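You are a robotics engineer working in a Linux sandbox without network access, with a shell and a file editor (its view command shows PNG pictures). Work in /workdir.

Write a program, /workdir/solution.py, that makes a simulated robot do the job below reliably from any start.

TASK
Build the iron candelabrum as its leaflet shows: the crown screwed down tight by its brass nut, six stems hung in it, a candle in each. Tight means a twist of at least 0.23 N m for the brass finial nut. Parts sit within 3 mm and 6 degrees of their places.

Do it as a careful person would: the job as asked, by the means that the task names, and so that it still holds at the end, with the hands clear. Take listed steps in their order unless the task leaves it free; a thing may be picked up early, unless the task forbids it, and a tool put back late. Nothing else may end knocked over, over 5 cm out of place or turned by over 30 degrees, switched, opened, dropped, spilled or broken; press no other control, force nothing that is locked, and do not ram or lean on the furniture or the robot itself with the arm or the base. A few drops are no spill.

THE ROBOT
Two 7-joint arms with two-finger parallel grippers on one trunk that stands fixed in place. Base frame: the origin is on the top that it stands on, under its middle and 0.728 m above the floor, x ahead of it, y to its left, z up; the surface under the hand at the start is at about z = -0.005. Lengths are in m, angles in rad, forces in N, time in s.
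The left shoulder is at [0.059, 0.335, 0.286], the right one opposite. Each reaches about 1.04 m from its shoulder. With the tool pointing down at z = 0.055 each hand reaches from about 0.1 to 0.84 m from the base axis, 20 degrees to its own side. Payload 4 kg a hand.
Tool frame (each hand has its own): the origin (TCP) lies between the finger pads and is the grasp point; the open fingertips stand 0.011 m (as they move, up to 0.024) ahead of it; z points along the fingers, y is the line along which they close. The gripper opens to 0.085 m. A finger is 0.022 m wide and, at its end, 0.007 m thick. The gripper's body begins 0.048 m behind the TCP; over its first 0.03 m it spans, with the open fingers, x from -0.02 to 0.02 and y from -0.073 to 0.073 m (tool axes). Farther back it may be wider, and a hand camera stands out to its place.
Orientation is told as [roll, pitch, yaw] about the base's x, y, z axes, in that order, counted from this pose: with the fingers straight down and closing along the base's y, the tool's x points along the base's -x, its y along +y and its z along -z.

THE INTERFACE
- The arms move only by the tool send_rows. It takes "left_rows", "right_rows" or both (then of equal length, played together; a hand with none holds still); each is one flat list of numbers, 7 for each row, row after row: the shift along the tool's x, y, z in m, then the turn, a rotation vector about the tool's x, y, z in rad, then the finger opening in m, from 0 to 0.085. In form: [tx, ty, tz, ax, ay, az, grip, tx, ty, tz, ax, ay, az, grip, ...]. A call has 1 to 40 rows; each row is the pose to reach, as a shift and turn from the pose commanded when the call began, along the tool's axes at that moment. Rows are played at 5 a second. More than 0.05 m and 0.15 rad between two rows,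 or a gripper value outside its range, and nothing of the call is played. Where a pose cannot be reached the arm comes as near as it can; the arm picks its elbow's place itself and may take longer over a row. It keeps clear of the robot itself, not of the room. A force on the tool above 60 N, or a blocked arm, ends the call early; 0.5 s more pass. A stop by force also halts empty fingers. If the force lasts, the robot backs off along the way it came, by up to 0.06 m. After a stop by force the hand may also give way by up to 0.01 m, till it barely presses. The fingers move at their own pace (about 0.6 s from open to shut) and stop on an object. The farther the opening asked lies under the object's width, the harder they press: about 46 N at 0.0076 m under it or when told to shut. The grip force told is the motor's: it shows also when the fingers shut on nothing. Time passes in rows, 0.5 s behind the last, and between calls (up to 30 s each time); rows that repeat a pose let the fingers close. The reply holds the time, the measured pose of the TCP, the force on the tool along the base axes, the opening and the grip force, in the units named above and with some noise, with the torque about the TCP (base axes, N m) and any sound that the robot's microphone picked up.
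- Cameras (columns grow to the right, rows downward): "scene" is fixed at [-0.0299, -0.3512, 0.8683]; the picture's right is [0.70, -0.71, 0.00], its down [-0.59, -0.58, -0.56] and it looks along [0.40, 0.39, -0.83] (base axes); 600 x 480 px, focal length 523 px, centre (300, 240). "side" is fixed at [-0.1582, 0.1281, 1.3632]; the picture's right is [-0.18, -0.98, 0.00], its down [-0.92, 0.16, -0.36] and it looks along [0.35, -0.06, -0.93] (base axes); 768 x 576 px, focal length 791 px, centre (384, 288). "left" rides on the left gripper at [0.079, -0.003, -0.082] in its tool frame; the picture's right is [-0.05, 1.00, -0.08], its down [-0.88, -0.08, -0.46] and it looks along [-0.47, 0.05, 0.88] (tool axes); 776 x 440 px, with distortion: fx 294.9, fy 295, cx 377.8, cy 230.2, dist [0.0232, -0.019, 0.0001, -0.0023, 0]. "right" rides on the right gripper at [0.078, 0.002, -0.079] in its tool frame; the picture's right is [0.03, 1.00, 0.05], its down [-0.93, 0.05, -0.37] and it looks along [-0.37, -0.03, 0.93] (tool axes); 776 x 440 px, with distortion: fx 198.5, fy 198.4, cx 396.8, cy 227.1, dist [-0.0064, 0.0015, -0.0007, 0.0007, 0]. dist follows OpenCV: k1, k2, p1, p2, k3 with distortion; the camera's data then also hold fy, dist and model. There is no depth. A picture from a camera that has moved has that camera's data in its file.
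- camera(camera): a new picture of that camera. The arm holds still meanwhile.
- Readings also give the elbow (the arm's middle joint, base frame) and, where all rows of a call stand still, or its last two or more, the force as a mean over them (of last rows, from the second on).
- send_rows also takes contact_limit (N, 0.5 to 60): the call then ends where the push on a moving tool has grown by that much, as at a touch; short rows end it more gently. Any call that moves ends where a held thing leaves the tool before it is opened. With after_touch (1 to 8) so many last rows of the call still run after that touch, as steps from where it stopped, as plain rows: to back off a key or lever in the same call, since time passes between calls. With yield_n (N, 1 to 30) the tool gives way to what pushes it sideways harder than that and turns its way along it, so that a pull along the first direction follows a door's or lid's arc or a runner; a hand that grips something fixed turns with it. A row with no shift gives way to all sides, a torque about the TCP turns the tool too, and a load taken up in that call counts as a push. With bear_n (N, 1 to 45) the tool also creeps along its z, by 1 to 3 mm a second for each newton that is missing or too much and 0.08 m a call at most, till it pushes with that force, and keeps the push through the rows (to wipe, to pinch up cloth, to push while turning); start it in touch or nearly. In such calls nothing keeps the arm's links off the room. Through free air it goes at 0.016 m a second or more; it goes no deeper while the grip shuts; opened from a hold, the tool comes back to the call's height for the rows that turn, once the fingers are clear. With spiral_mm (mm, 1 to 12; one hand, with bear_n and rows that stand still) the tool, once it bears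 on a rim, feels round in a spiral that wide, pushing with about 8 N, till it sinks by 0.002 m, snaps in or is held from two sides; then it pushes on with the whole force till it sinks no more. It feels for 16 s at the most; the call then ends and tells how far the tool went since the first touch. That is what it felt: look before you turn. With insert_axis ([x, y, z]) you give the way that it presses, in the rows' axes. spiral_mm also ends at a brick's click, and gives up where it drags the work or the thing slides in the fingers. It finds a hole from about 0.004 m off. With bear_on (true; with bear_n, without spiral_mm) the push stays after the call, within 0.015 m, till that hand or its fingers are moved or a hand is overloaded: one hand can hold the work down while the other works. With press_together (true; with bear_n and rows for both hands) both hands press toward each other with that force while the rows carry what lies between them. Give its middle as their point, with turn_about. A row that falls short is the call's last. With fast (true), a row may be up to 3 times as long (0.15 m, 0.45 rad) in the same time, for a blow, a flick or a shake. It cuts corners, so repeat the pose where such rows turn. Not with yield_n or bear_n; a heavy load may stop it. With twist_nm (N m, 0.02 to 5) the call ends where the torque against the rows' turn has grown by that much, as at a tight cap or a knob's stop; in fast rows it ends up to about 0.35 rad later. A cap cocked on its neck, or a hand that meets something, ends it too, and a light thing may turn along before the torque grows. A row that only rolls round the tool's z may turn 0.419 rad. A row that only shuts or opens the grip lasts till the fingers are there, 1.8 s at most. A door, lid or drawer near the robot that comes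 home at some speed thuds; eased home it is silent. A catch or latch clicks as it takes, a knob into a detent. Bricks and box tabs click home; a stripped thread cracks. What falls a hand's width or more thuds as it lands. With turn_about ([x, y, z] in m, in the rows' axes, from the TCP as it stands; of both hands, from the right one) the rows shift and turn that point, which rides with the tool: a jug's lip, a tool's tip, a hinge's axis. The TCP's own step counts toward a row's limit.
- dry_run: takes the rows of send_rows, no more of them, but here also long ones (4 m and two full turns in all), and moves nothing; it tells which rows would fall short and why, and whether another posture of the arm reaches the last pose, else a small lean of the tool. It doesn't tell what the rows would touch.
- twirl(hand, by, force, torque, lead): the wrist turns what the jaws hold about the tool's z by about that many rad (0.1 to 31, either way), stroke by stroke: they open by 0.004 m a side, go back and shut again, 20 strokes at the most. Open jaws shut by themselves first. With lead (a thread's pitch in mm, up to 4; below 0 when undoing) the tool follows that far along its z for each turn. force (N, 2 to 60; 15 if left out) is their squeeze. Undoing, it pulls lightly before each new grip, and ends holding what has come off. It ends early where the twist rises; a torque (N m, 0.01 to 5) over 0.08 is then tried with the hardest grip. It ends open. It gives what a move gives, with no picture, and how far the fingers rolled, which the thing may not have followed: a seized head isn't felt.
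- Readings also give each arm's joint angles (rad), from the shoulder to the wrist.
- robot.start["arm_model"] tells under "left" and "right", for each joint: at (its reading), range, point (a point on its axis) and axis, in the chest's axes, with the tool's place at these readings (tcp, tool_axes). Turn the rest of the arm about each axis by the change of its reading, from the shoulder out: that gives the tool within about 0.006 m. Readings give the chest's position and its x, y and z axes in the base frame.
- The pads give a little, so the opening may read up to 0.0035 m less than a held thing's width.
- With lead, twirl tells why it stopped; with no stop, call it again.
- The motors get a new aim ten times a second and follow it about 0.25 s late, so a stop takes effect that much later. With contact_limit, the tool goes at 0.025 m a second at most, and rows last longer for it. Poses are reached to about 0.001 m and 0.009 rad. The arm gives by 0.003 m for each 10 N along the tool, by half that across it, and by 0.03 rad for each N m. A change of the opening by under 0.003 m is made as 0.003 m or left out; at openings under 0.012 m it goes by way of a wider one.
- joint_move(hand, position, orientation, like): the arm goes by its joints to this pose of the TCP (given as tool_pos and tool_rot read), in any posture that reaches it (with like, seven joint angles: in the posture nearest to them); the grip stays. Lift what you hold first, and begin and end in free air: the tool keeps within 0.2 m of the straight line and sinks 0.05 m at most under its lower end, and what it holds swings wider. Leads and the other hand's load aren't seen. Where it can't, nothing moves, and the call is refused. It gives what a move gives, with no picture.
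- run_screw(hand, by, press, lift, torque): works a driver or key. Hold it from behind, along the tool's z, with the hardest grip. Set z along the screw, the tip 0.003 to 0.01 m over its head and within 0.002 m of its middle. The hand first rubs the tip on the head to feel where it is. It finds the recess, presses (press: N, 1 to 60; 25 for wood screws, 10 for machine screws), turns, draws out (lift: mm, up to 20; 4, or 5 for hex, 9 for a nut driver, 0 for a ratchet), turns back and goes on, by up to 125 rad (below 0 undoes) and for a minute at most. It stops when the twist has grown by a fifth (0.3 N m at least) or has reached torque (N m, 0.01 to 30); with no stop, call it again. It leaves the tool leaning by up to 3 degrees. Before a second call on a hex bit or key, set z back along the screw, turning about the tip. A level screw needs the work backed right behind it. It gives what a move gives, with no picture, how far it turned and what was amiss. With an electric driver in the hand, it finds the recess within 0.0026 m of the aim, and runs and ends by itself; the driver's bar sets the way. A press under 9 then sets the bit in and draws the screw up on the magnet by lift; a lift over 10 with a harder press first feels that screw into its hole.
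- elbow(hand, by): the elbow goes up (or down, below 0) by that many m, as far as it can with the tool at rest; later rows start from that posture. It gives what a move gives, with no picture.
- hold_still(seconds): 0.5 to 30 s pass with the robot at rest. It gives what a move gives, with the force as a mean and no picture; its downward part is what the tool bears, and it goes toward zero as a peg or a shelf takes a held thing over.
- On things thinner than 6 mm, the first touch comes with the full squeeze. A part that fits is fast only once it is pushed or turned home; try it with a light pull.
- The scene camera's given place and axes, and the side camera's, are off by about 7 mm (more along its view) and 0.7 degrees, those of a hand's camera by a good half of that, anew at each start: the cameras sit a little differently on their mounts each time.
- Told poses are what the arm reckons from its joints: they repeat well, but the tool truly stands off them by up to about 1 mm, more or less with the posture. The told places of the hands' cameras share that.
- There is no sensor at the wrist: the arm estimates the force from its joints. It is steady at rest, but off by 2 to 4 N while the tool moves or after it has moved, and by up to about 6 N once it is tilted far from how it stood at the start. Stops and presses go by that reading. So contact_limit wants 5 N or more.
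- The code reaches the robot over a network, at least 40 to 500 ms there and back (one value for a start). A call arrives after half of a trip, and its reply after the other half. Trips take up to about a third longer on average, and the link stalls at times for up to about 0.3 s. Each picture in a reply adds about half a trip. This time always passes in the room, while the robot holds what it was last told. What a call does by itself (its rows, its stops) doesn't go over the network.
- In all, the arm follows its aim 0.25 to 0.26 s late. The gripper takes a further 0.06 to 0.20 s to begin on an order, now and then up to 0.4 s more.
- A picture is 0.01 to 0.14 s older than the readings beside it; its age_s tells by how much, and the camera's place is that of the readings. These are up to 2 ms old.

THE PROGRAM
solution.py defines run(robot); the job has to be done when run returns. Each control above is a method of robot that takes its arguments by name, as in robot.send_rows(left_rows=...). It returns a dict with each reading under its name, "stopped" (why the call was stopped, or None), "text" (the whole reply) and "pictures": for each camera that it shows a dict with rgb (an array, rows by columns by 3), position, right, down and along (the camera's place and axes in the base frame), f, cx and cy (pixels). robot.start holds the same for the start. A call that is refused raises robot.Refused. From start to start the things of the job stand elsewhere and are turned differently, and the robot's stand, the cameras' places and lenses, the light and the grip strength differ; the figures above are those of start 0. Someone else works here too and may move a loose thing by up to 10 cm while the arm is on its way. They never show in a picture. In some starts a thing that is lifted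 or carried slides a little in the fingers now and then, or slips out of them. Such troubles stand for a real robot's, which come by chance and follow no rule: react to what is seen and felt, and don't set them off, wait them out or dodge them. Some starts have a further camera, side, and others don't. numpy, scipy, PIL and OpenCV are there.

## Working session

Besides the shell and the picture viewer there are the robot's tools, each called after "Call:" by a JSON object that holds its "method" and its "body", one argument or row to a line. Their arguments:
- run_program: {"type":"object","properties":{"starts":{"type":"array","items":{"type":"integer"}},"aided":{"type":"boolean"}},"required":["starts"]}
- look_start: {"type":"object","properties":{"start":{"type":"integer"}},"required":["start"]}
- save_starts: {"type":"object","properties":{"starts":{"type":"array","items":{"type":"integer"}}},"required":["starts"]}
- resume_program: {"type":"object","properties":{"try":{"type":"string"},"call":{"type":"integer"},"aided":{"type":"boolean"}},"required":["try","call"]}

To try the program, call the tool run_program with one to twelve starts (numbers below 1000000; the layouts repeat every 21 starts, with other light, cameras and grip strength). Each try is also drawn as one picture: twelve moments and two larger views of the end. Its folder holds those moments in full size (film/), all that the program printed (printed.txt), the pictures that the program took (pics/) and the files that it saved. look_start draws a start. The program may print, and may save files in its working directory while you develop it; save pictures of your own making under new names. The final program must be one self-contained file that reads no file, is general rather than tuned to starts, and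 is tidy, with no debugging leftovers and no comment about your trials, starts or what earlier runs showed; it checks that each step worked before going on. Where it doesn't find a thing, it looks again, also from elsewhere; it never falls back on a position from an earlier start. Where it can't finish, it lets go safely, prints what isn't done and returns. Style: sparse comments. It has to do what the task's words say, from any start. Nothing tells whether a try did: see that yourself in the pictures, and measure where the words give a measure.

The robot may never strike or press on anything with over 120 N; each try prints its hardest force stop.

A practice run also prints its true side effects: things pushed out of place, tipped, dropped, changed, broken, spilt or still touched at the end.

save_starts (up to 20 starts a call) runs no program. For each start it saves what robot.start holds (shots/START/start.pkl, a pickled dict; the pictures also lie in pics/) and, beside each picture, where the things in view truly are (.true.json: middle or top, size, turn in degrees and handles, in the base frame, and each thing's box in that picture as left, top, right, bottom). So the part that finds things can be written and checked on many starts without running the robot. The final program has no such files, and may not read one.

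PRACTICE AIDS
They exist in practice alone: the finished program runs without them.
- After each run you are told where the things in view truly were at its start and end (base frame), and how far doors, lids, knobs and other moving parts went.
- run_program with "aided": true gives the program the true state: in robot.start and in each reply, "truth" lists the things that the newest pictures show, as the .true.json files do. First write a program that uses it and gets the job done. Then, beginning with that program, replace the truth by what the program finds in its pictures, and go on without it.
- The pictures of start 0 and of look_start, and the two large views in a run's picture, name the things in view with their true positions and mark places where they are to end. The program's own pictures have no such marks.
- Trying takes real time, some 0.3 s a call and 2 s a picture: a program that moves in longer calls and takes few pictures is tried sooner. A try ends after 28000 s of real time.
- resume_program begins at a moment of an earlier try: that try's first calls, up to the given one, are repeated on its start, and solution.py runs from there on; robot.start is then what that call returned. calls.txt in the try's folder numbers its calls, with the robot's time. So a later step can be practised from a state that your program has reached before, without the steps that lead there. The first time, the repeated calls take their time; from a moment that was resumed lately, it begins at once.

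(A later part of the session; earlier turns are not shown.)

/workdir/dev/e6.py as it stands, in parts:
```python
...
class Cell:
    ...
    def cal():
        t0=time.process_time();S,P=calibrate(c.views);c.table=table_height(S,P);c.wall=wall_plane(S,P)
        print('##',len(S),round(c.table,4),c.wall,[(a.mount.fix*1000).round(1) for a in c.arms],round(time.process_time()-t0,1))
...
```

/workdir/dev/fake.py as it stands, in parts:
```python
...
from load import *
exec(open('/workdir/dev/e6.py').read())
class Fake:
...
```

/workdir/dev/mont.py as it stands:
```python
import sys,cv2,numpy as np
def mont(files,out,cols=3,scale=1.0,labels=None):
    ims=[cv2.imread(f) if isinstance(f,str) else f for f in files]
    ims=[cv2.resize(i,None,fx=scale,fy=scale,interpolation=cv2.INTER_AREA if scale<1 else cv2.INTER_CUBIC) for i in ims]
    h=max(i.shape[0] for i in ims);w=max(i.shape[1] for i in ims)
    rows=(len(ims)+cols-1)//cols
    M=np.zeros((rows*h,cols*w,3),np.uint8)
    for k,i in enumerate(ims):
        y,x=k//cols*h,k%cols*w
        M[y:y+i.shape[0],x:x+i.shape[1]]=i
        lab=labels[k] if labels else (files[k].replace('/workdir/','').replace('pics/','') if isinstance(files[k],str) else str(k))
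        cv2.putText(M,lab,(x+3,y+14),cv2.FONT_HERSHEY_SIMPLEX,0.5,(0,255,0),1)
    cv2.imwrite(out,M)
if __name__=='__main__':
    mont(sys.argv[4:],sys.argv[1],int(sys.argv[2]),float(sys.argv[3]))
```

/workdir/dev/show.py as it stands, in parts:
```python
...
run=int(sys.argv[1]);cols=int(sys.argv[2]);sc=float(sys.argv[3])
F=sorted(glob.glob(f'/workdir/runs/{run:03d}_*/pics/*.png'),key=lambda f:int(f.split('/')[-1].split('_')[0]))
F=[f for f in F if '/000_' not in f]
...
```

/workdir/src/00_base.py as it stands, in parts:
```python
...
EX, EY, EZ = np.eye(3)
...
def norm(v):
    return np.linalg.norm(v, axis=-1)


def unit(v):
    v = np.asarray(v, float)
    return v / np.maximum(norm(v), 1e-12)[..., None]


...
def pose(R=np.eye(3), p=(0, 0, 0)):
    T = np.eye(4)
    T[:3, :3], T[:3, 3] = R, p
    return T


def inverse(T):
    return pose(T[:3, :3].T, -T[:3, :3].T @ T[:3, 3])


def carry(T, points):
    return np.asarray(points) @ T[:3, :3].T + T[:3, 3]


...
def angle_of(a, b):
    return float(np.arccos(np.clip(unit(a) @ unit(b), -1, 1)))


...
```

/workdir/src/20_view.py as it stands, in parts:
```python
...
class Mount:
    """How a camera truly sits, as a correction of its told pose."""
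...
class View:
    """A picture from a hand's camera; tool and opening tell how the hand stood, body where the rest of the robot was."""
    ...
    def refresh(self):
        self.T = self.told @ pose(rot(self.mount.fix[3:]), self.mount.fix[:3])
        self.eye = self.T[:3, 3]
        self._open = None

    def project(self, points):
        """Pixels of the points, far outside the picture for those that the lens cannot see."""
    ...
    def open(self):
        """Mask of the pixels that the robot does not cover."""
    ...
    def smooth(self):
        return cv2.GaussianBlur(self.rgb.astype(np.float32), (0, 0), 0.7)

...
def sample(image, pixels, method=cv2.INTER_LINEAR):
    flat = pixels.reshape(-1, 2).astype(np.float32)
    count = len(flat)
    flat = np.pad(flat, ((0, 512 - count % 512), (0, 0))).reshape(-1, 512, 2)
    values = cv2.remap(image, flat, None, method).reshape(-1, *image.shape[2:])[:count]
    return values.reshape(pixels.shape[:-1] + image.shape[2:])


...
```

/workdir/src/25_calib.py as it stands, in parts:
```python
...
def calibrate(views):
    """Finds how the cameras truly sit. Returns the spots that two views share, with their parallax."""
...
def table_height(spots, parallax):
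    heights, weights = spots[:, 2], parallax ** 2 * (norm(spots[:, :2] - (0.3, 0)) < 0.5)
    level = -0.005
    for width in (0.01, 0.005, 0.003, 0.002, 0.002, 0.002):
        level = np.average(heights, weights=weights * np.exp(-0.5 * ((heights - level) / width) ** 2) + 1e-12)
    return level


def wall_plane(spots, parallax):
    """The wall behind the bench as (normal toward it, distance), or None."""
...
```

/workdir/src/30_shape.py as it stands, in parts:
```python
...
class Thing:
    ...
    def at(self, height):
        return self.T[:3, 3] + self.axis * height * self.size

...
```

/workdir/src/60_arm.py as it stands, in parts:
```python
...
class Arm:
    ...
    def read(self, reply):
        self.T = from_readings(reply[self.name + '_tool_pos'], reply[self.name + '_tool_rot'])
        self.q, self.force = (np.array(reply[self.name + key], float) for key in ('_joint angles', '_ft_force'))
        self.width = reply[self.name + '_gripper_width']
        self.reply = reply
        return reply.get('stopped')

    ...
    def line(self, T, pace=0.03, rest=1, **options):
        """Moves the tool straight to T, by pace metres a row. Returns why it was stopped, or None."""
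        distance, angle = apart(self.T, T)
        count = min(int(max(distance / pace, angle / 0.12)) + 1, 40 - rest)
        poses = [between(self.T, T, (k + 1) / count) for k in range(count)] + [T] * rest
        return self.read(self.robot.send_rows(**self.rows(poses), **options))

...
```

Call:
{"method": "run_program", "body": {
  "starts": [10,4,7,17,12,22],
  "aided": true
}}

```text
start 10: the program ran to its end; ended at 67 s after 34 calls; force stops 0; side effects: none; picture: runs/012_start10/film.png
truly, at the start (base frame, m): candelabrum foot middle [0.279, 0.087, 0.068], turned -114.0 degrees; iron crown ring middle [0.47, 0.404, 0.008], turned -21.0 degrees; iron candle stem middle [0.209, -0.097, 0.065], turned -134.0 degrees; thin dinner candle middle [0.153, 0.015, 0.046], turned -134.0 degrees; iron candle stem middle [0.161, -0.147, 0.065], turned -134.0 degrees; thin dinner candle middle [0.119, -0.019, 0.046], turned -134.0 degrees; iron candle stem middle [0.055, -0.159, 0.012], turned 102.0 degrees; thin dinner candle middle [0.086, -0.054, 0.046], turned -134.0 degrees; iron candle stem middle [0.303, -0.215, 0.012], turned 57.0 degrees; thin dinner candle middle [0.052, -0.089, 0.046], turned -134.0 degrees; iron candle stem middle [0.211, -0.195, 0.065], turned -134.0 degrees; thin dinner candle middle [0.018, -0.124, 0.046], turned -134.0 degrees; iron candle stem middle [0.162, -0.246, 0.065], turned -134.0 degrees; thin dinner candle middle [-0.016, -0.159, 0.046], turned -134.0 degrees; brass finial nut middle [0.257, 0.302, 0.01], turned 144.0 degrees; candelabrum leaflet middle [0.606, 0.045, 0.14], turned -134.0 degrees
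truly, at the end (base frame, m): candelabrum foot middle [0.279, 0.087, 0.068], turned -114.0 degrees; iron crown ring middle [0.47, 0.404, 0.008], turned -21.0 degrees; iron candle stem middle [0.209, -0.097, 0.065], turned -134.0 degrees; thin dinner candle middle [0.153, 0.015, 0.046], turned -134.0 degrees; iron candle stem middle [0.161, -0.147, 0.065], turned -134.0 degrees; thin dinner candle middle [0.119, -0.019, 0.046], turned -134.0 degrees; iron candle stem middle [0.055, -0.159, 0.012], turned 102.0 degrees; thin dinner candle middle [0.086, -0.054, 0.046], turned -134.0 degrees; iron candle stem middle [0.303, -0.215, 0.012], turned 57.0 degrees; thin dinner candle middle [0.052, -0.089, 0.046], turned -134.0 degrees; iron candle stem middle [0.211, -0.195, 0.065], turned -134.0 degrees; thin dinner candle middle [0.018, -0.124, 0.046], turned -134.0 degrees; iron candle stem middle [0.162, -0.246, 0.065], turned -134.0 degrees; thin dinner candle middle [-0.016, -0.159, 0.046], turned -134.0 degrees; brass finial nut middle [0.257, 0.302, 0.01], turned 144.0 degrees; framed grape picture middle [0.468, 0.677, 0.078], turned -95.0 degrees

start 4: the program ran to its end; ended at 59 s after 35 calls; force stops 0; side effects: none; picture: runs/012_start4/film.png
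truly, at the start (base frame, m): candelabrum foot middle [0.334, -0.243, 0.068], turned -106.0 degrees; iron crown ring middle [0.216, 0.102, 0.009], turned 33.0 degrees; iron candle stem middle [0.378, -0.411, 0.065], turned -84.0 degrees; thin dinner candle middle [0.249, -0.383, 0.046], turned -84.0 degrees; iron candle stem middle [0.385, -0.479, 0.065], turned -84.0 degrees; thin dinner candle middle [0.254, -0.43, 0.046], turned -84.0 degrees; iron candle stem middle [0.384, -0.591, 0.065], turned 126.0 degrees; thin dinner candle middle [0.259, -0.478, 0.046], turned -84.0 degrees; iron candle stem middle [0.586, -0.412, 0.013], turned 93.0 degrees; thin dinner candle middle [0.264, -0.525, 0.046], turned -84.0 degrees; iron candle stem middle [0.453, -0.472, 0.065], turned -84.0 degrees; thin dinner candle middle [0.268, -0.572, 0.046], turned -84.0 degrees; iron candle stem middle [0.527, -0.572, 0.013], turned 167.0 degrees; thin dinner candle middle [0.273, -0.619, 0.046], turned -84.0 degrees; brass finial nut middle [0.274, -0.079, 0.011], turned 70.0 degrees; turned oak post middle [0.083, -0.876, 0.065], turned -84.0 degrees
truly, at the end (base frame, m): candelabrum foot middle [0.334, -0.243, 0.068], turned -106.0 degrees; iron crown ring middle [0.216, 0.102, 0.009], turned 33.0 degrees; iron candle stem middle [0.378, -0.411, 0.065], turned -84.0 degrees; thin dinner candle middle [0.249, -0.383, 0.046], turned -84.0 degrees; iron candle stem middle [0.385, -0.479, 0.065], turned -84.0 degrees; thin dinner candle middle [0.254, -0.43, 0.046], turned -84.0 degrees; iron candle stem middle [0.384, -0.591, 0.065], turned 126.0 degrees; thin dinner candle middle [0.259, -0.478, 0.046], turned -84.0 degrees; iron candle stem middle [0.586, -0.412, 0.013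], turned 93.0 degrees; thin dinner candle middle [0.264, -0.525, 0.046], turned -84.0 degrees; iron candle stem middle [0.453, -0.472, 0.065], turned -84.0 degrees; thin dinner candle middle [0.268, -0.572, 0.046], turned -84.0 degrees; iron candle stem middle [0.527, -0.572, 0.013], turned 167.0 degrees; thin dinner candle middle [0.273, -0.619, 0.046], turned -84.0 degrees; brass finial nut middle [0.274, -0.079, 0.011], turned 70.0 degrees; oak stave middle [0.217, 0.485, 0.098], turned -84.0 degrees

start 7: the program ran to its end; ended at 62 s after 34 calls; force stops 0; side effects: none; picture: runs/012_start7/film.png
truly, at the start (base frame, m): candelabrum foot middle [0.223, 0.016, 0.064], turned 53.0 degrees; iron crown ring middle [0.266, 0.275, 0.007], turned 177.0 degrees; iron candle stem middle [0.274, -0.198, 0.062], turned -96.0 degrees; thin dinner candle middle [0.158, -0.146, 0.043], turned -96.0 degrees; iron candle stem middle [0.267, -0.265, 0.062], turned -96.0 degrees; thin dinner candle middle [0.154, -0.193, 0.043], turned -96.0 degrees; iron candle stem middle [0.26, -0.333, 0.062], turned -96.0 degrees; thin dinner candle middle [0.149, -0.24, 0.043], turned -96.0 degrees; iron candle stem middle [0.341, -0.205, 0.062], turned -96.0 degrees; thin dinner candle middle [0.144, -0.286, 0.043], turned -96.0 degrees; iron candle stem middle [0.439, -0.287, 0.011], turned -148.0 degrees; thin dinner candle middle [0.139, -0.333, 0.043], turned -96.0 degrees; iron candle stem middle [0.328, -0.339, 0.062], turned -96.0 degrees; thin dinner candle middle [0.135, -0.379, 0.043], turned -96.0 degrees; brass finial nut middle [0.075, 0.163, 0.009], turned -67.0 degrees; opened syrah bottle middle [0.405, -0.449, 0.146], turned 14.0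 degrees
truly, at the end (base frame, m): candelabrum foot middle [0.223, 0.016, 0.064], turned 53.0 degrees; iron crown ring middle [0.266, 0.275, 0.007], turned 177.0 degrees; iron candle stem middle [0.274, -0.198, 0.062], turned -96.0 degrees; thin dinner candle middle [0.158, -0.146, 0.043], turned -96.0 degrees; iron candle stem middle [0.267, -0.265, 0.062], turned -96.0 degrees; thin dinner candle middle [0.154, -0.193, 0.043], turned -96.0 degrees; iron candle stem middle [0.26, -0.333, 0.062], turned -96.0 degrees; thin dinner candle middle [0.149, -0.24, 0.043], turned -96.0 degrees; iron candle stem middle [0.341, -0.205, 0.062], turned -96.0 degrees; thin dinner candle middle [0.144, -0.286, 0.043], turned -96.0 degrees; iron candle stem middle [0.439, -0.287, 0.011], turned -148.0 degrees; thin dinner candle middle [0.139, -0.333, 0.043], turned -96.0 degrees; iron candle stem middle [0.328, -0.339, 0.062], turned -96.0 degrees; thin dinner candle middle [0.135, -0.379, 0.043], turned -96.0 degrees; brass finial nut middle [0.075, 0.163, 0.009], turned -67.0 degrees; oak stave middle [0.295, 0.677, 0.093], turned -96.0 degrees

start 17: the program ran to its end; ended at 68 s after 34 calls; force stops 0; side effects: none; picture: runs/012_start17/film.png
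truly, at the start (base frame, m): candelabrum foot middle [0.468, 0.014, 0.071], turned 161.0 degrees; iron crown ring middle [0.407, 0.33, 0.011], turned -94.0 degrees; iron candle stem middle [0.431, -0.112, 0.068], turned -94.0 degrees; thin dinner candle middle [0.304, -0.061, 0.049], turned -94.0 degrees; iron candle stem middle [0.335, -0.193, 0.028], turned -128.0 degrees; thin dinner candle middle [0.301, -0.11, 0.049], turned -94.0 degrees; iron candle stem middle [0.422, -0.251, 0.068], turned -94.0 degrees; thin dinner candle middle [0.295, -0.152, 0.05], turned -101.0 degrees; iron candle stem middle [0.5, -0.116, 0.068], turned -94.0 degrees; thin dinner candle middle [0.252, -0.228, 0.022], turned 12.0 degrees; iron candle stem middle [0.496, -0.186, 0.068], turned -94.0 degrees; thin dinner candle middle [0.291, -0.255, 0.049], turned -94.0 degrees; iron candle stem middle [0.491, -0.255, 0.068], turned -94.0 degrees; thin dinner candle middle [0.288, -0.303, 0.049], turned -94.0 degrees; brass finial nut middle [0.216, 0.259, 0.013], turned -107.0 degrees; candelabrum leaflet middle [0.663, 0.129, 0.117], turned -93.0 degrees
truly, at the end (base frame, m): candelabrum foot middle [0.468, 0.014, 0.071], turned 161.0 degrees; iron crown ring middle [0.407, 0.33, 0.011], turned -94.0 degrees; iron candle stem middle [0.431, -0.112, 0.068], turned -94.0 degrees; thin dinner candle middle [0.304, -0.061, 0.049], turned -94.0 degrees; iron candle stem middle [0.335, -0.193, 0.028], turned -128.0 degrees; thin dinner candle middle [0.301, -0.11, 0.049], turned -94.0 degrees; iron candle stem middle [0.422, -0.251, 0.068], turned -94.0 degrees; thin dinner candle middle [0.295, -0.152, 0.05], turned -101.0 degrees; iron candle stem middle [0.5, -0.116, 0.068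], turned -94.0 degrees; thin dinner candle middle [0.252, -0.228, 0.022], turned 12.0 degrees; iron candle stem middle [0.496, -0.186, 0.068], turned -94.0 degrees; thin dinner candle middle [0.291, -0.255, 0.049], turned -94.0 degrees; iron candle stem middle [0.491, -0.255, 0.068], turned -94.0 degrees; thin dinner candle middle [0.288, -0.303, 0.049], turned -94.0 degrees; brass finial nut middle [0.216, 0.259, 0.013], turned -107.0 degrees; oak stave middle [0.307, 0.737, 0.089], turned -94.0 degrees

start 12: the program ran to its end; ended at 61 s after 34 calls; force stops 0; side effects: none; picture: runs/012_start12/film.png
truly, at the start (base frame, m): candelabrum foot middle [0.292, -0.113, 0.065], turned -88.0 degrees; iron crown ring middle [0.206, 0.161, 0.008], turned -177.0 degrees; iron candle stem middle [0.406, -0.299, 0.062], turned -88.0 degrees; thin dinner candle middle [0.277, -0.263, 0.044], turned -88.0 degrees; iron candle stem middle [0.408, -0.366, 0.062], turned -88.0 degrees; thin dinner candle middle [0.279, -0.309, 0.044], turned -88.0 degrees; iron candle stem middle [0.34, -0.458, 0.023], turned -99.0 degrees; thin dinner candle middle [0.28, -0.356, 0.044], turned -88.0 degrees; iron candle stem middle [0.557, -0.298, 0.011], turned 30.0 degrees; thin dinner candle middle [0.282, -0.403, 0.044], turned -88.0 degrees; iron candle stem middle [0.475, -0.363, 0.062], turned -88.0 degrees; thin dinner candle middle [0.273, -0.44, 0.047], turned -105.0 degrees; iron candle stem middle [0.477, -0.431, 0.062], turned -88.0 degrees; thin dinner candle middle [0.285, -0.496, 0.044], turned -88.0 degrees; brass finial nut middle [0.322, 0.01, 0.009], turned -26.0 degrees; candelabrum leaflet middle [0.544, 0.019, 0.122], turned -81.0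 degrees
truly, at the end (base frame, m): candelabrum foot middle [0.292, -0.113, 0.065], turned -88.0 degrees; iron crown ring middle [0.206, 0.161, 0.008], turned -177.0 degrees; iron candle stem middle [0.406, -0.299, 0.062], turned -88.0 degrees; thin dinner candle middle [0.277, -0.263, 0.044], turned -88.0 degrees; iron candle stem middle [0.408, -0.366, 0.062], turned -88.0 degrees; thin dinner candle middle [0.279, -0.309, 0.044], turned -88.0 degrees; iron candle stem middle [0.34, -0.458, 0.023], turned -99.0 degrees; thin dinner candle middle [0.28, -0.356, 0.044], turned -88.0 degrees; iron candle stem middle [0.557, -0.298, 0.011], turned 30.0 degrees; thin dinner candle middle [0.282, -0.403, 0.044], turned -88.0 degrees; iron candle stem middle [0.475, -0.363, 0.062], turned -88.0 degrees; thin dinner candle middle [0.273, -0.44, 0.047], turned -105.0 degrees; iron candle stem middle [0.477, -0.431, 0.062], turned -88.0 degrees; thin dinner candle middle [0.285, -0.496, 0.044], turned -88.0 degrees; brass finial nut middle [0.322, 0.01, 0.009], turned -26.0 degrees; oak stave middle [0.3, 0.542, 0.087], turned -88.0 degrees

start 22: the program ran to its end; ended at 61 s after 34 calls; force stops 0; side effects: none; picture: runs/012_start22/film.png
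truly, at the start (base frame, m): candelabrum foot middle [0.186, -0.201, 0.069], turned 105.0 degrees; iron crown ring middle [0.212, 0.068, 0.011], turned -99.0 degrees; iron candle stem middle [0.41, -0.442, 0.066], turned -89.0 degrees; thin dinner candle middle [0.283, -0.404, 0.048], turned -89.0 degrees; iron candle stem middle [0.411, -0.51, 0.066], turned -89.0 degrees; thin dinner candle middle [0.284, -0.452, 0.048], turned -89.0 degrees; iron candle stem middle [0.412, -0.579, 0.066], turned -89.0 degrees; thin dinner candle middle [0.285, -0.499, 0.048], turned -89.0 degrees; iron candle stem middle [0.494, -0.398, 0.066], turned -154.0 degrees; thin dinner candle middle [0.286, -0.547, 0.048], turned -89.0 degrees; iron candle stem middle [0.48, -0.509, 0.066], turned -89.0 degrees; thin dinner candle middle [0.287, -0.594, 0.048], turned -89.0 degrees; iron candle stem middle [0.555, -0.588, 0.014], turned -4.0 degrees; thin dinner candle middle [0.288, -0.642, 0.048], turned -89.0 degrees; brass finial nut middle [0.39, -0.24, 0.012], turned -175.0 degrees; candelabrum leaflet middle [0.548, -0.14, 0.139], turned -88.0 degrees
truly, at the end (base frame, m): candelabrum foot middle [0.186, -0.201, 0.069], turned 105.0 degrees; iron crown ring middle [0.212, 0.068, 0.011], turned -99.0 degrees; iron candle stem middle [0.41, -0.442, 0.066], turned -89.0 degrees; thin dinner candle middle [0.283, -0.404, 0.048], turned -89.0 degrees; iron candle stem middle [0.411, -0.51, 0.066], turned -89.0 degrees; thin dinner candle middle [0.284, -0.452, 0.048], turned -89.0 degrees; iron candle stem middle [0.412, -0.579, 0.066], turned -89.0 degrees; thin dinner candle middle [0.285, -0.499, 0.048], turned -89.0 degrees; iron candle stem middle [0.494, -0.398,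 0.066], turned -154.0 degrees; thin dinner candle middle [0.286, -0.547, 0.048], turned -89.0 degrees; iron candle stem middle [0.48, -0.509, 0.066], turned -89.0 degrees; thin dinner candle middle [0.287, -0.594, 0.048], turned -89.0 degrees; iron candle stem middle [0.555, -0.588, 0.014], turned -4.0 degrees; thin dinner candle middle [0.288, -0.642, 0.048], turned -89.0 degrees; brass finial nut middle [0.39, -0.24, 0.012], turned -175.0 degrees; oak stave middle [0.318, 0.541, 0.097], turned -89.0 degrees
```

```bash
cd /workdir; for s in 10 4 7 17 12 22; do echo == $s; grep -E "##|TROUBLE|none|Jan|lean|dq 0.[1-9]|dq [1-9]" runs/012_start$s/printed.txt | sed 's/ \+/ /g; s/array//g' | cut -c1-200; done
cat > dev/load.py <<'EOF'
import sys,json,glob,os,pickle,time
import numpy as np,cv2
np.set_printoptions(precision=4,suppress=True,linewidth=200)
sys.path.insert(0,'/workdir/dev')
from mont import mont
for _f in sorted(glob.glob('/workdir/src/*.py')): exec(compile(open(_f).read(),_f,'exec'))
def pics(d): return [f for f in sorted(glob.glob(d+'/pics/*.png'),key=lambda f:int(f.split('/')[-1].split('_')[0])) if '/000_' not in f]
def bright(v,g=.7): return (255*(v.rgb[:,:,::-1]/255.)**g).astype(np.uint8).copy()
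def survey(s,cal=True):
    d=[x for x in sorted(glob.glob(f'/workdir/runs/*_start{s}')) if os.path.exists(x+'/raw.pkl')][-1]
    raw=pickle.load(open(d+'/raw.pkl','rb'));M={'left':Mount(),'right':Mount()};V=[];T=[]
    for f,(h,p,args,tr) in zip(pics(d),raw):
        V.append(View(dict(p,rgb=cv2.imread(f)[:,:,::-1]),M[h],*args));V[-1].name=h
        for t in tr or []:
            if not any(t['name']==o['name'] and norm(np.subtract(t['centre'],o['centre']))<.005 for o in T): T.append(t)
    if not cal: return V,T
    if not os.path.exists(d+'/cal.pkl'):
        S,P=calibrate(V);pickle.dump(({h:m.fix for h,m in M.items()},S,P),open(d+'/cal.pkl','wb'))
    fx,S,P=pickle.load(open(d+'/cal.pkl','rb'))
    for h in M: M[h].fix=fx[h]
    for v in V: v.refresh()
    return V,T,table_height(S,P),wall_plane(S,P)
EOF
cd dev && python3 -c "
from load import *
V,T=survey(10,False);mont([bright(v)*np.where(v.open,1,.6)[...,None] for v in V],'/workdir/v/a.png',4,.55)"
```

```text
== 10
Tue Jan 5 10:45:10 2027
left 34.8 2 0.04 [ 0.71 -0.09 0. 1.61 0. 1.62 1.83] dq 0.12 []
right 38.4 2 0.04 [ 0.71 -0.09 0. 1.61 0. 1.62 1.83] dq 0.13 []
## 1059 -0.0041 (([ 0.68199836, -0.7313537 , 0. ]), np.float64(0.5375000000000001)) [([ 7.5, 0.1, -3.3, 0.6, -0. , -5.1]), ([-0.2, -2. , 3.3, 12.5, -2.9, -8.4])] 1.3
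## 2537 -0.005 (([0.87461971, 0.48480962, 0. ]), np.float64(0.7225000000000001)) [([ 6.3, 1.1, -4.1, 2.1, 3. , -5.2]), ([-1. , -2.3, 3.7, 11.2, -1.4, -8.8])] 2.7
Tue Jan 5 10:46:07 2027 221.468 
== 4
Tue Jan 5 10:45:39 2027
## 2507 -0.0008 (([ 0.9961947 , -0.08715574, 0. ]), np.float64(0.5975000000000001)) [([-4.1, 2.4, -0. , -2.4, 1.3, 6.6]), ([ 1.5, 1.6, -0.1, 0.1, -1.7, 3.7])] 1.4
left 37.7 2 0.07 [ 0.36 0.04 0. 1.5 -0.15 1.51 1.04] dq 0.13 []
right 41.0 2 0.07 [ 0.36 0.04 0. 1.5 -0.15 1.51 1.04] dq 0.14 []
## 4438 -0.0054 (([ 0.99756405, -0.06975647, 0. ]), np.float64(0.5975000000000001)) [([-3.2, 2.4, -0. , -2.2, 0.1, 6.7]), ([ 0.2, 2.2, -0.2, 1. , -0.5, 3.1])] 2.9
Tue Jan 5 10:46:28 2027 250.468 
== 7
Tue Jan 5 10:45:42 2027
## 2097 -0.0033 (([ 0.9612617 , -0.27563736, 0. ]), np.float64(0.5225)) [([-0.5, -2.2, -0.4, -1.3, -0.3, -4.3]), ([-1.7, -4.4, 5.4, 1.2, 3.5, -3.7])] 1.4
left 40.5 2 0.07 [ 0.36 0.04 0. 1.5 -0.15 1.51 1.04] dq 0.1 []
## 4023 -0.0032 (([ 0.9612617 , -0.27563736, 0. ]), np.float64(0.5225)) [([ 0.3, -1.8, 0.2, -2.5, -2.5, -3.6]), ([-0.3, -4.9, 4.9, -0.7, 1.7, -3.1])] 2.9
Tue Jan 5 10:46:32 2027 224.324 
== 17
Tue Jan 5 10:45:09 2027
left 35.2 2 0.04 [ 0.71 -0.09 0. 1.61 0. 1.62 1.83] dq 0.12 []
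right 38.8 2 0.04 [ 0.71 -0.09 0. 1.61 0. 1.62 1.83] dq 0.1 []
## 1953 0.0003 (([ 0.96592583, -0.25881905, 0. ]), np.float64(0.6275000000000002)) [([ 2. , -0.4, -3.2, -3.1, -1.7, -6.3]), ([ 4.3, -2.6, 0.3, -1.8, -2.5, -6.4])] 1.4
## 3618 0.0012 (([ 0.99026807, -0.1391731 , 0. ]), np.float64(0.6525000000000001)) [([ 2.8, -0. , -3. , -3.1, -2.8, -6.4]), ([ 4.8, -2.8, 0.1, -3.4, -2.3, -7.3])] 2.7
Tue Jan 5 10:46:03 2027 222.612 
== 12
Tue Jan 5 10:45:11 2027
left 31.9 2 0.04 [ 0.71 -0.09 0. 1.61 0. 1.62 1.83] dq 0.12 []
## 2673 -0.0042 (([0.99939083, 0.0348995 , 0. ]), np.float64(0.5725)) [([-0.5, 1. , 5.4, -4.9, -4.1, -6.4]), ([ 2.5, 1. , 5. , 1.9, -5.1, 0.1])] 1.5
right 43.0 2 0.07 [ 0.36 0.04 0. 1.5 -0.15 1.51 1.04] dq 0.13 []
left 47.5 2 0.07 [ 0.18 0.06 0. 1.47 -0. 1.61 -0.18] dq 0.16 []
## 4832 -0.0033 (([0.99939083, 0.0348995 , 0. ]), np.float64(0.5675000000000001)) [([-1. , 1.6, 5.5, -4.2, -3.7, -6.1]), ([ 2.6, -0.3, 4.7, -0.9, -5. , 0.7])] 2.9
Tue Jan 5 10:46:01 2027 222.264 
== 22
Tue Jan 5 10:45:56 2027
## 2523 0.0046 (([ 0.97437006, -0.22495105, 0. ]), np.float64(0.6075000000000002)) [([ 2.4, -1.9, -2.5, -1.5, 3.4, 0.6]), ([ 3.5, -0.9, -4.2, -4.1, -3.4, -7.6])] 1.3
left 39.8 2 0.07 [ 0.36 0.04 0. 1.5 -0.15 1.51 1.04] dq 0.13 []
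right 43.0 2 0.07 [ 0.36 0.04 0. 1.5 -0.15 1.51 1.04] dq 0.13 []
## 4100 -0.0009 (([ 0.97437006, -0.22495105, 0. ]), np.float64(0.6075000000000002)) [([ 3.4, -1.9, -2.6, 0.4, 2.7, 1.2]), ([ 2.7, -1.4, -4.4, -2.9, -2.5, -7.1])] 2.9
Tue Jan 5 10:46:45 2027 250.264 
```

View /workdir/v/a.png

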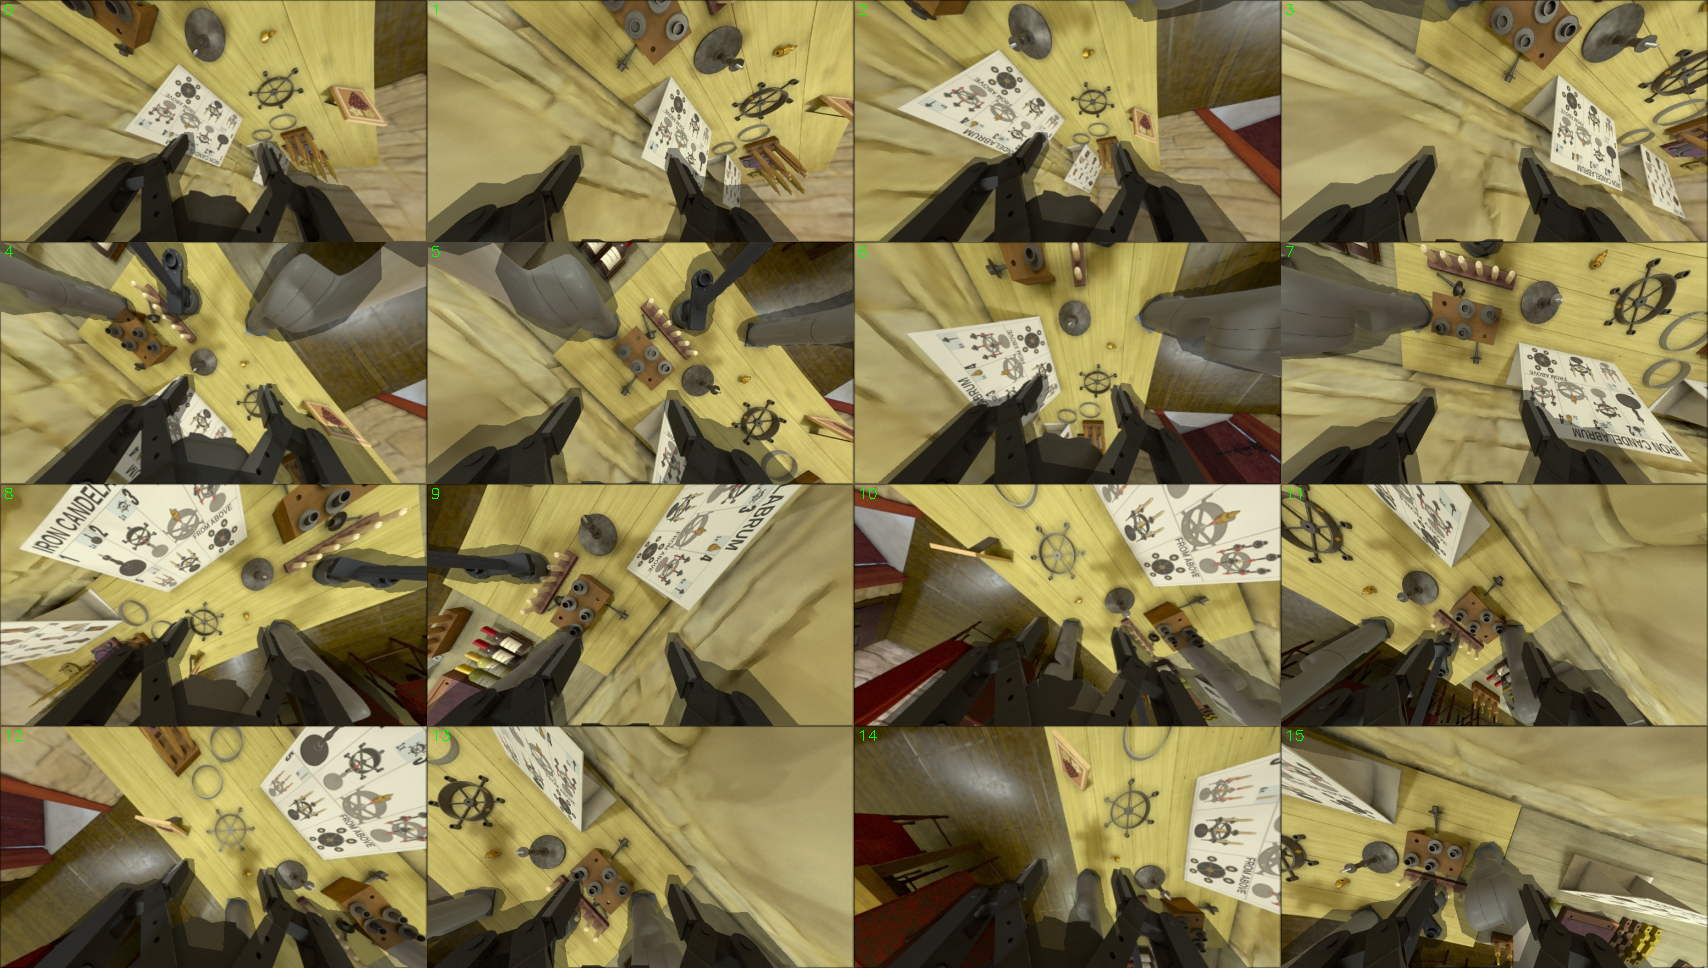

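```bash
cd /workdir && cat > src/27_stereo.py <<'EOF'
# ---------------------------------------------------------------- depth from pairs of pictures

def stereo_pairs(views, each=2):
    def fitness(a, b):
        base, ahead = b.eye - a.eye, unit(a.ahead + b.ahead)
        return (abs(np.log(norm(base) / 0.1 + 1e-9)) + 2 * angle_of(a.ahead, b.ahead) + 2 * abs(unit(base) @ ahead)
                + 0.3 * (a.mount is not b.mount))

    order = [sorted((j for j in range(len(views)) if j != i), key=lambda j: fitness(views[i], views[j])) for i in range(len(views))]
    return [(views[i], views[j]) for i, j in sorted({(min(i, j), max(i, j)) for i, row in enumerate(order) for j in row[:each]})]


class Depth:
    """The depths that two views give, as seen from the first."""
    F, HALF = 190, 270

    def __init__(self, a, b):
        base = b.eye - a.eye
        x = unit(base)
        y = unit(np.cross(a.ahead + b.ahead, x))
        self.T = pose(np.stack([x, y, np.cross(x, y)], 1), a.eye)
        span = int(np.clip(self.F * norm(base) / 0.14 // 16 + 1, 3, 14)) * 16
        columns, rows = np.meshgrid(np.arange(-self.HALF - span, self.HALF), np.arange(-self.HALF, self.HALF))
        rays = np.stack([columns, rows, np.full_like(rows, self.F)], -1).astype(np.float32) / self.F
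        images, masks = [], []
        for view in (a, b):
            pixels = view.project(view.eye + rays[1::3, 1::3] @ self.T[:3, :3].T).astype(np.float32)
            pixels = cv2.warpAffine(pixels, np.array([[3.0, 0, 1], [0, 3, 1]]), rays.shape[1::-1], borderMode=cv2.BORDER_REPLICATE)
            tone = np.log(cv2.remap(view.smooth().mean(axis=2), pixels, None, cv2.INTER_LINEAR) + 8)
            mask = cv2.remap(view.open, pixels, None, cv2.INTER_NEAREST).astype(np.float32)
            detail = mask * (tone - cv2.blur(tone * mask, (21, 21)) / (cv2.blur(mask, (21, 21)) + 1e-3))
            images.append(np.clip(128 + 40 * detail / np.sqrt(cv2.blur(detail ** 2, (15, 15)) + 0.02 ** 2), 0, 255).astype(np.uint8))
            masks.append(cv2.erode(mask, np.ones((7, 7))) > 0)
        matcher = cv2.StereoSGBM_create(0, span, 5, P1=600, P2=4000, disp12MaxDiff=1, preFilterCap=63, uniquenessRatio=15,
                                        speckleWindowSize=120, speckleRange=1)
        shift = matcher.compute(*images) / 16
        partner = np.take_along_axis(masks[1], np.clip(np.arange(shift.shape[1]) - shift.astype(int), 0, shift.shape[1] - 1), 1)
        good = masks[0] & partner & (shift > self.F * norm(base) / 1.5)
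        self.depth = np.where(good, self.F * norm(base) / np.maximum(shift, 1), 0)[:, span:].astype(np.float32)
        thin = np.s_[::2, ::2]
        self.points = carry(self.T, (rays[:, span:] * self.depth[..., None])[thin][good[:, span:][thin]]).astype(np.float32)

    def verdict(self, points):
        """Whether it saw a surface at each point, and whether it saw through it."""
        local = carry(inverse(self.T), points)
        z = np.maximum(local[:, 2], 1e-3)
        seen = sample(self.depth, np.clip(local[:, :2] / z[:, None], -9, 9) * self.F + self.HALF, cv2.INTER_NEAREST)
        tolerance = 0.004 + 0.02 * z
        return (abs(seen - z) < tolerance) & (seen > 0), seen > z + 2 * tolerance


def voxels(points, size):
    cells = np.floor(points / size).astype(np.int64) + 2 ** 15
    return points[np.unique(cells @ (2 ** 32, 2 ** 16, 1), return_index=True)[1]]


def surfaces(depths):
    """The points on which several depth maps agree."""
    points = voxels(np.vstack([d.points[(d.points[:, 2] > -0.04) & (norm(d.points - (0.3, 0, 0)) < 1)] for d in depths]), 0.007)
    agree, deny = np.zeros((2, len(points)), int)
    for depth in depths:
        yes, no = depth.verdict(points)
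        agree, deny = agree + yes, deny + no
    return points[(agree >= 2) & (agree > deny)]


EOF
python3 - <<'EOF'
p='/workdir/src/20_view.py';s=open(p).read()
s=s.replace("        self.eye = self.T[:3, 3]\n","        self.eye, self.ahead = self.T[:3, 3], unit(self.T[:3, 2] - 0.2 * self.T[:3, 1])\n");open(p,'w').write(s)
EOF
cd dev && cat > s1.py <<'EOF'
from load import *
def topmap(P,T,k=.004,wall=None,extra=()):
    H=np.full((int(1.1/k),int(1.7/k)),-1.)
    ij=lambda p:np.stack([(.85-p[...,1])/k,(.95-p[...,0])/k],-1).astype(int)
    q=ij(P);ok=(q>=0).all(1)&(q<H.shape[::-1]).all(1);np.maximum.at(H,(q[ok,1],q[ok,0]),P[ok,2]);H=ndimage.maximum_filter(H,2)
    im=cv2.applyColorMap((np.sqrt(np.clip(H/.4,0,1))*255).astype(np.uint8),cv2.COLORMAP_TURBO);im[H<.012]=110;im[H<-.5]=0
    for t in T: cv2.circle(im,tuple(map(int,ij(np.array(t['centre'])))),2,(255,255,255) if t['size'][2]<.15 else (255,0,255),-1)
    if wall:
        c=wall[0]*wall[1];d=np.cross(EZ,wall[0]);cv2.line(im,tuple(map(int,ij(c+2*d))),tuple(map(int,ij(c-2*d))),(255,255,255))
    return im
if __name__=='__main__':
  ims=[];S=eval(sys.argv[1]);n=int(sys.argv[2])
  for s in S:
    V,T,tz,wall=survey(s);t0=time.process_time()
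    D=[Depth(a,b) for a,b in stereo_pairs(V[:n])];t1=time.process_time();P=surfaces(D);print(s,len(D),len(P),round(t1-t0,1),round(time.process_time()-t1,1))
    ims.append(topmap(P,T))
  mont(ims,'/workdir/v/a.png',3,1.3,[str(s) for s in S])
EOF
python3 s1.py "[10,4,7,17,12,22]" 16
```

```text
10 21 60372 3.7 0.1
4 21 71112 3.7 0.2
7 22 71166 3.8 0.2
17 20 82735 3.4 0.2
12 22 77345 3.8 0.2
22 22 71405 3.9 0.2
```

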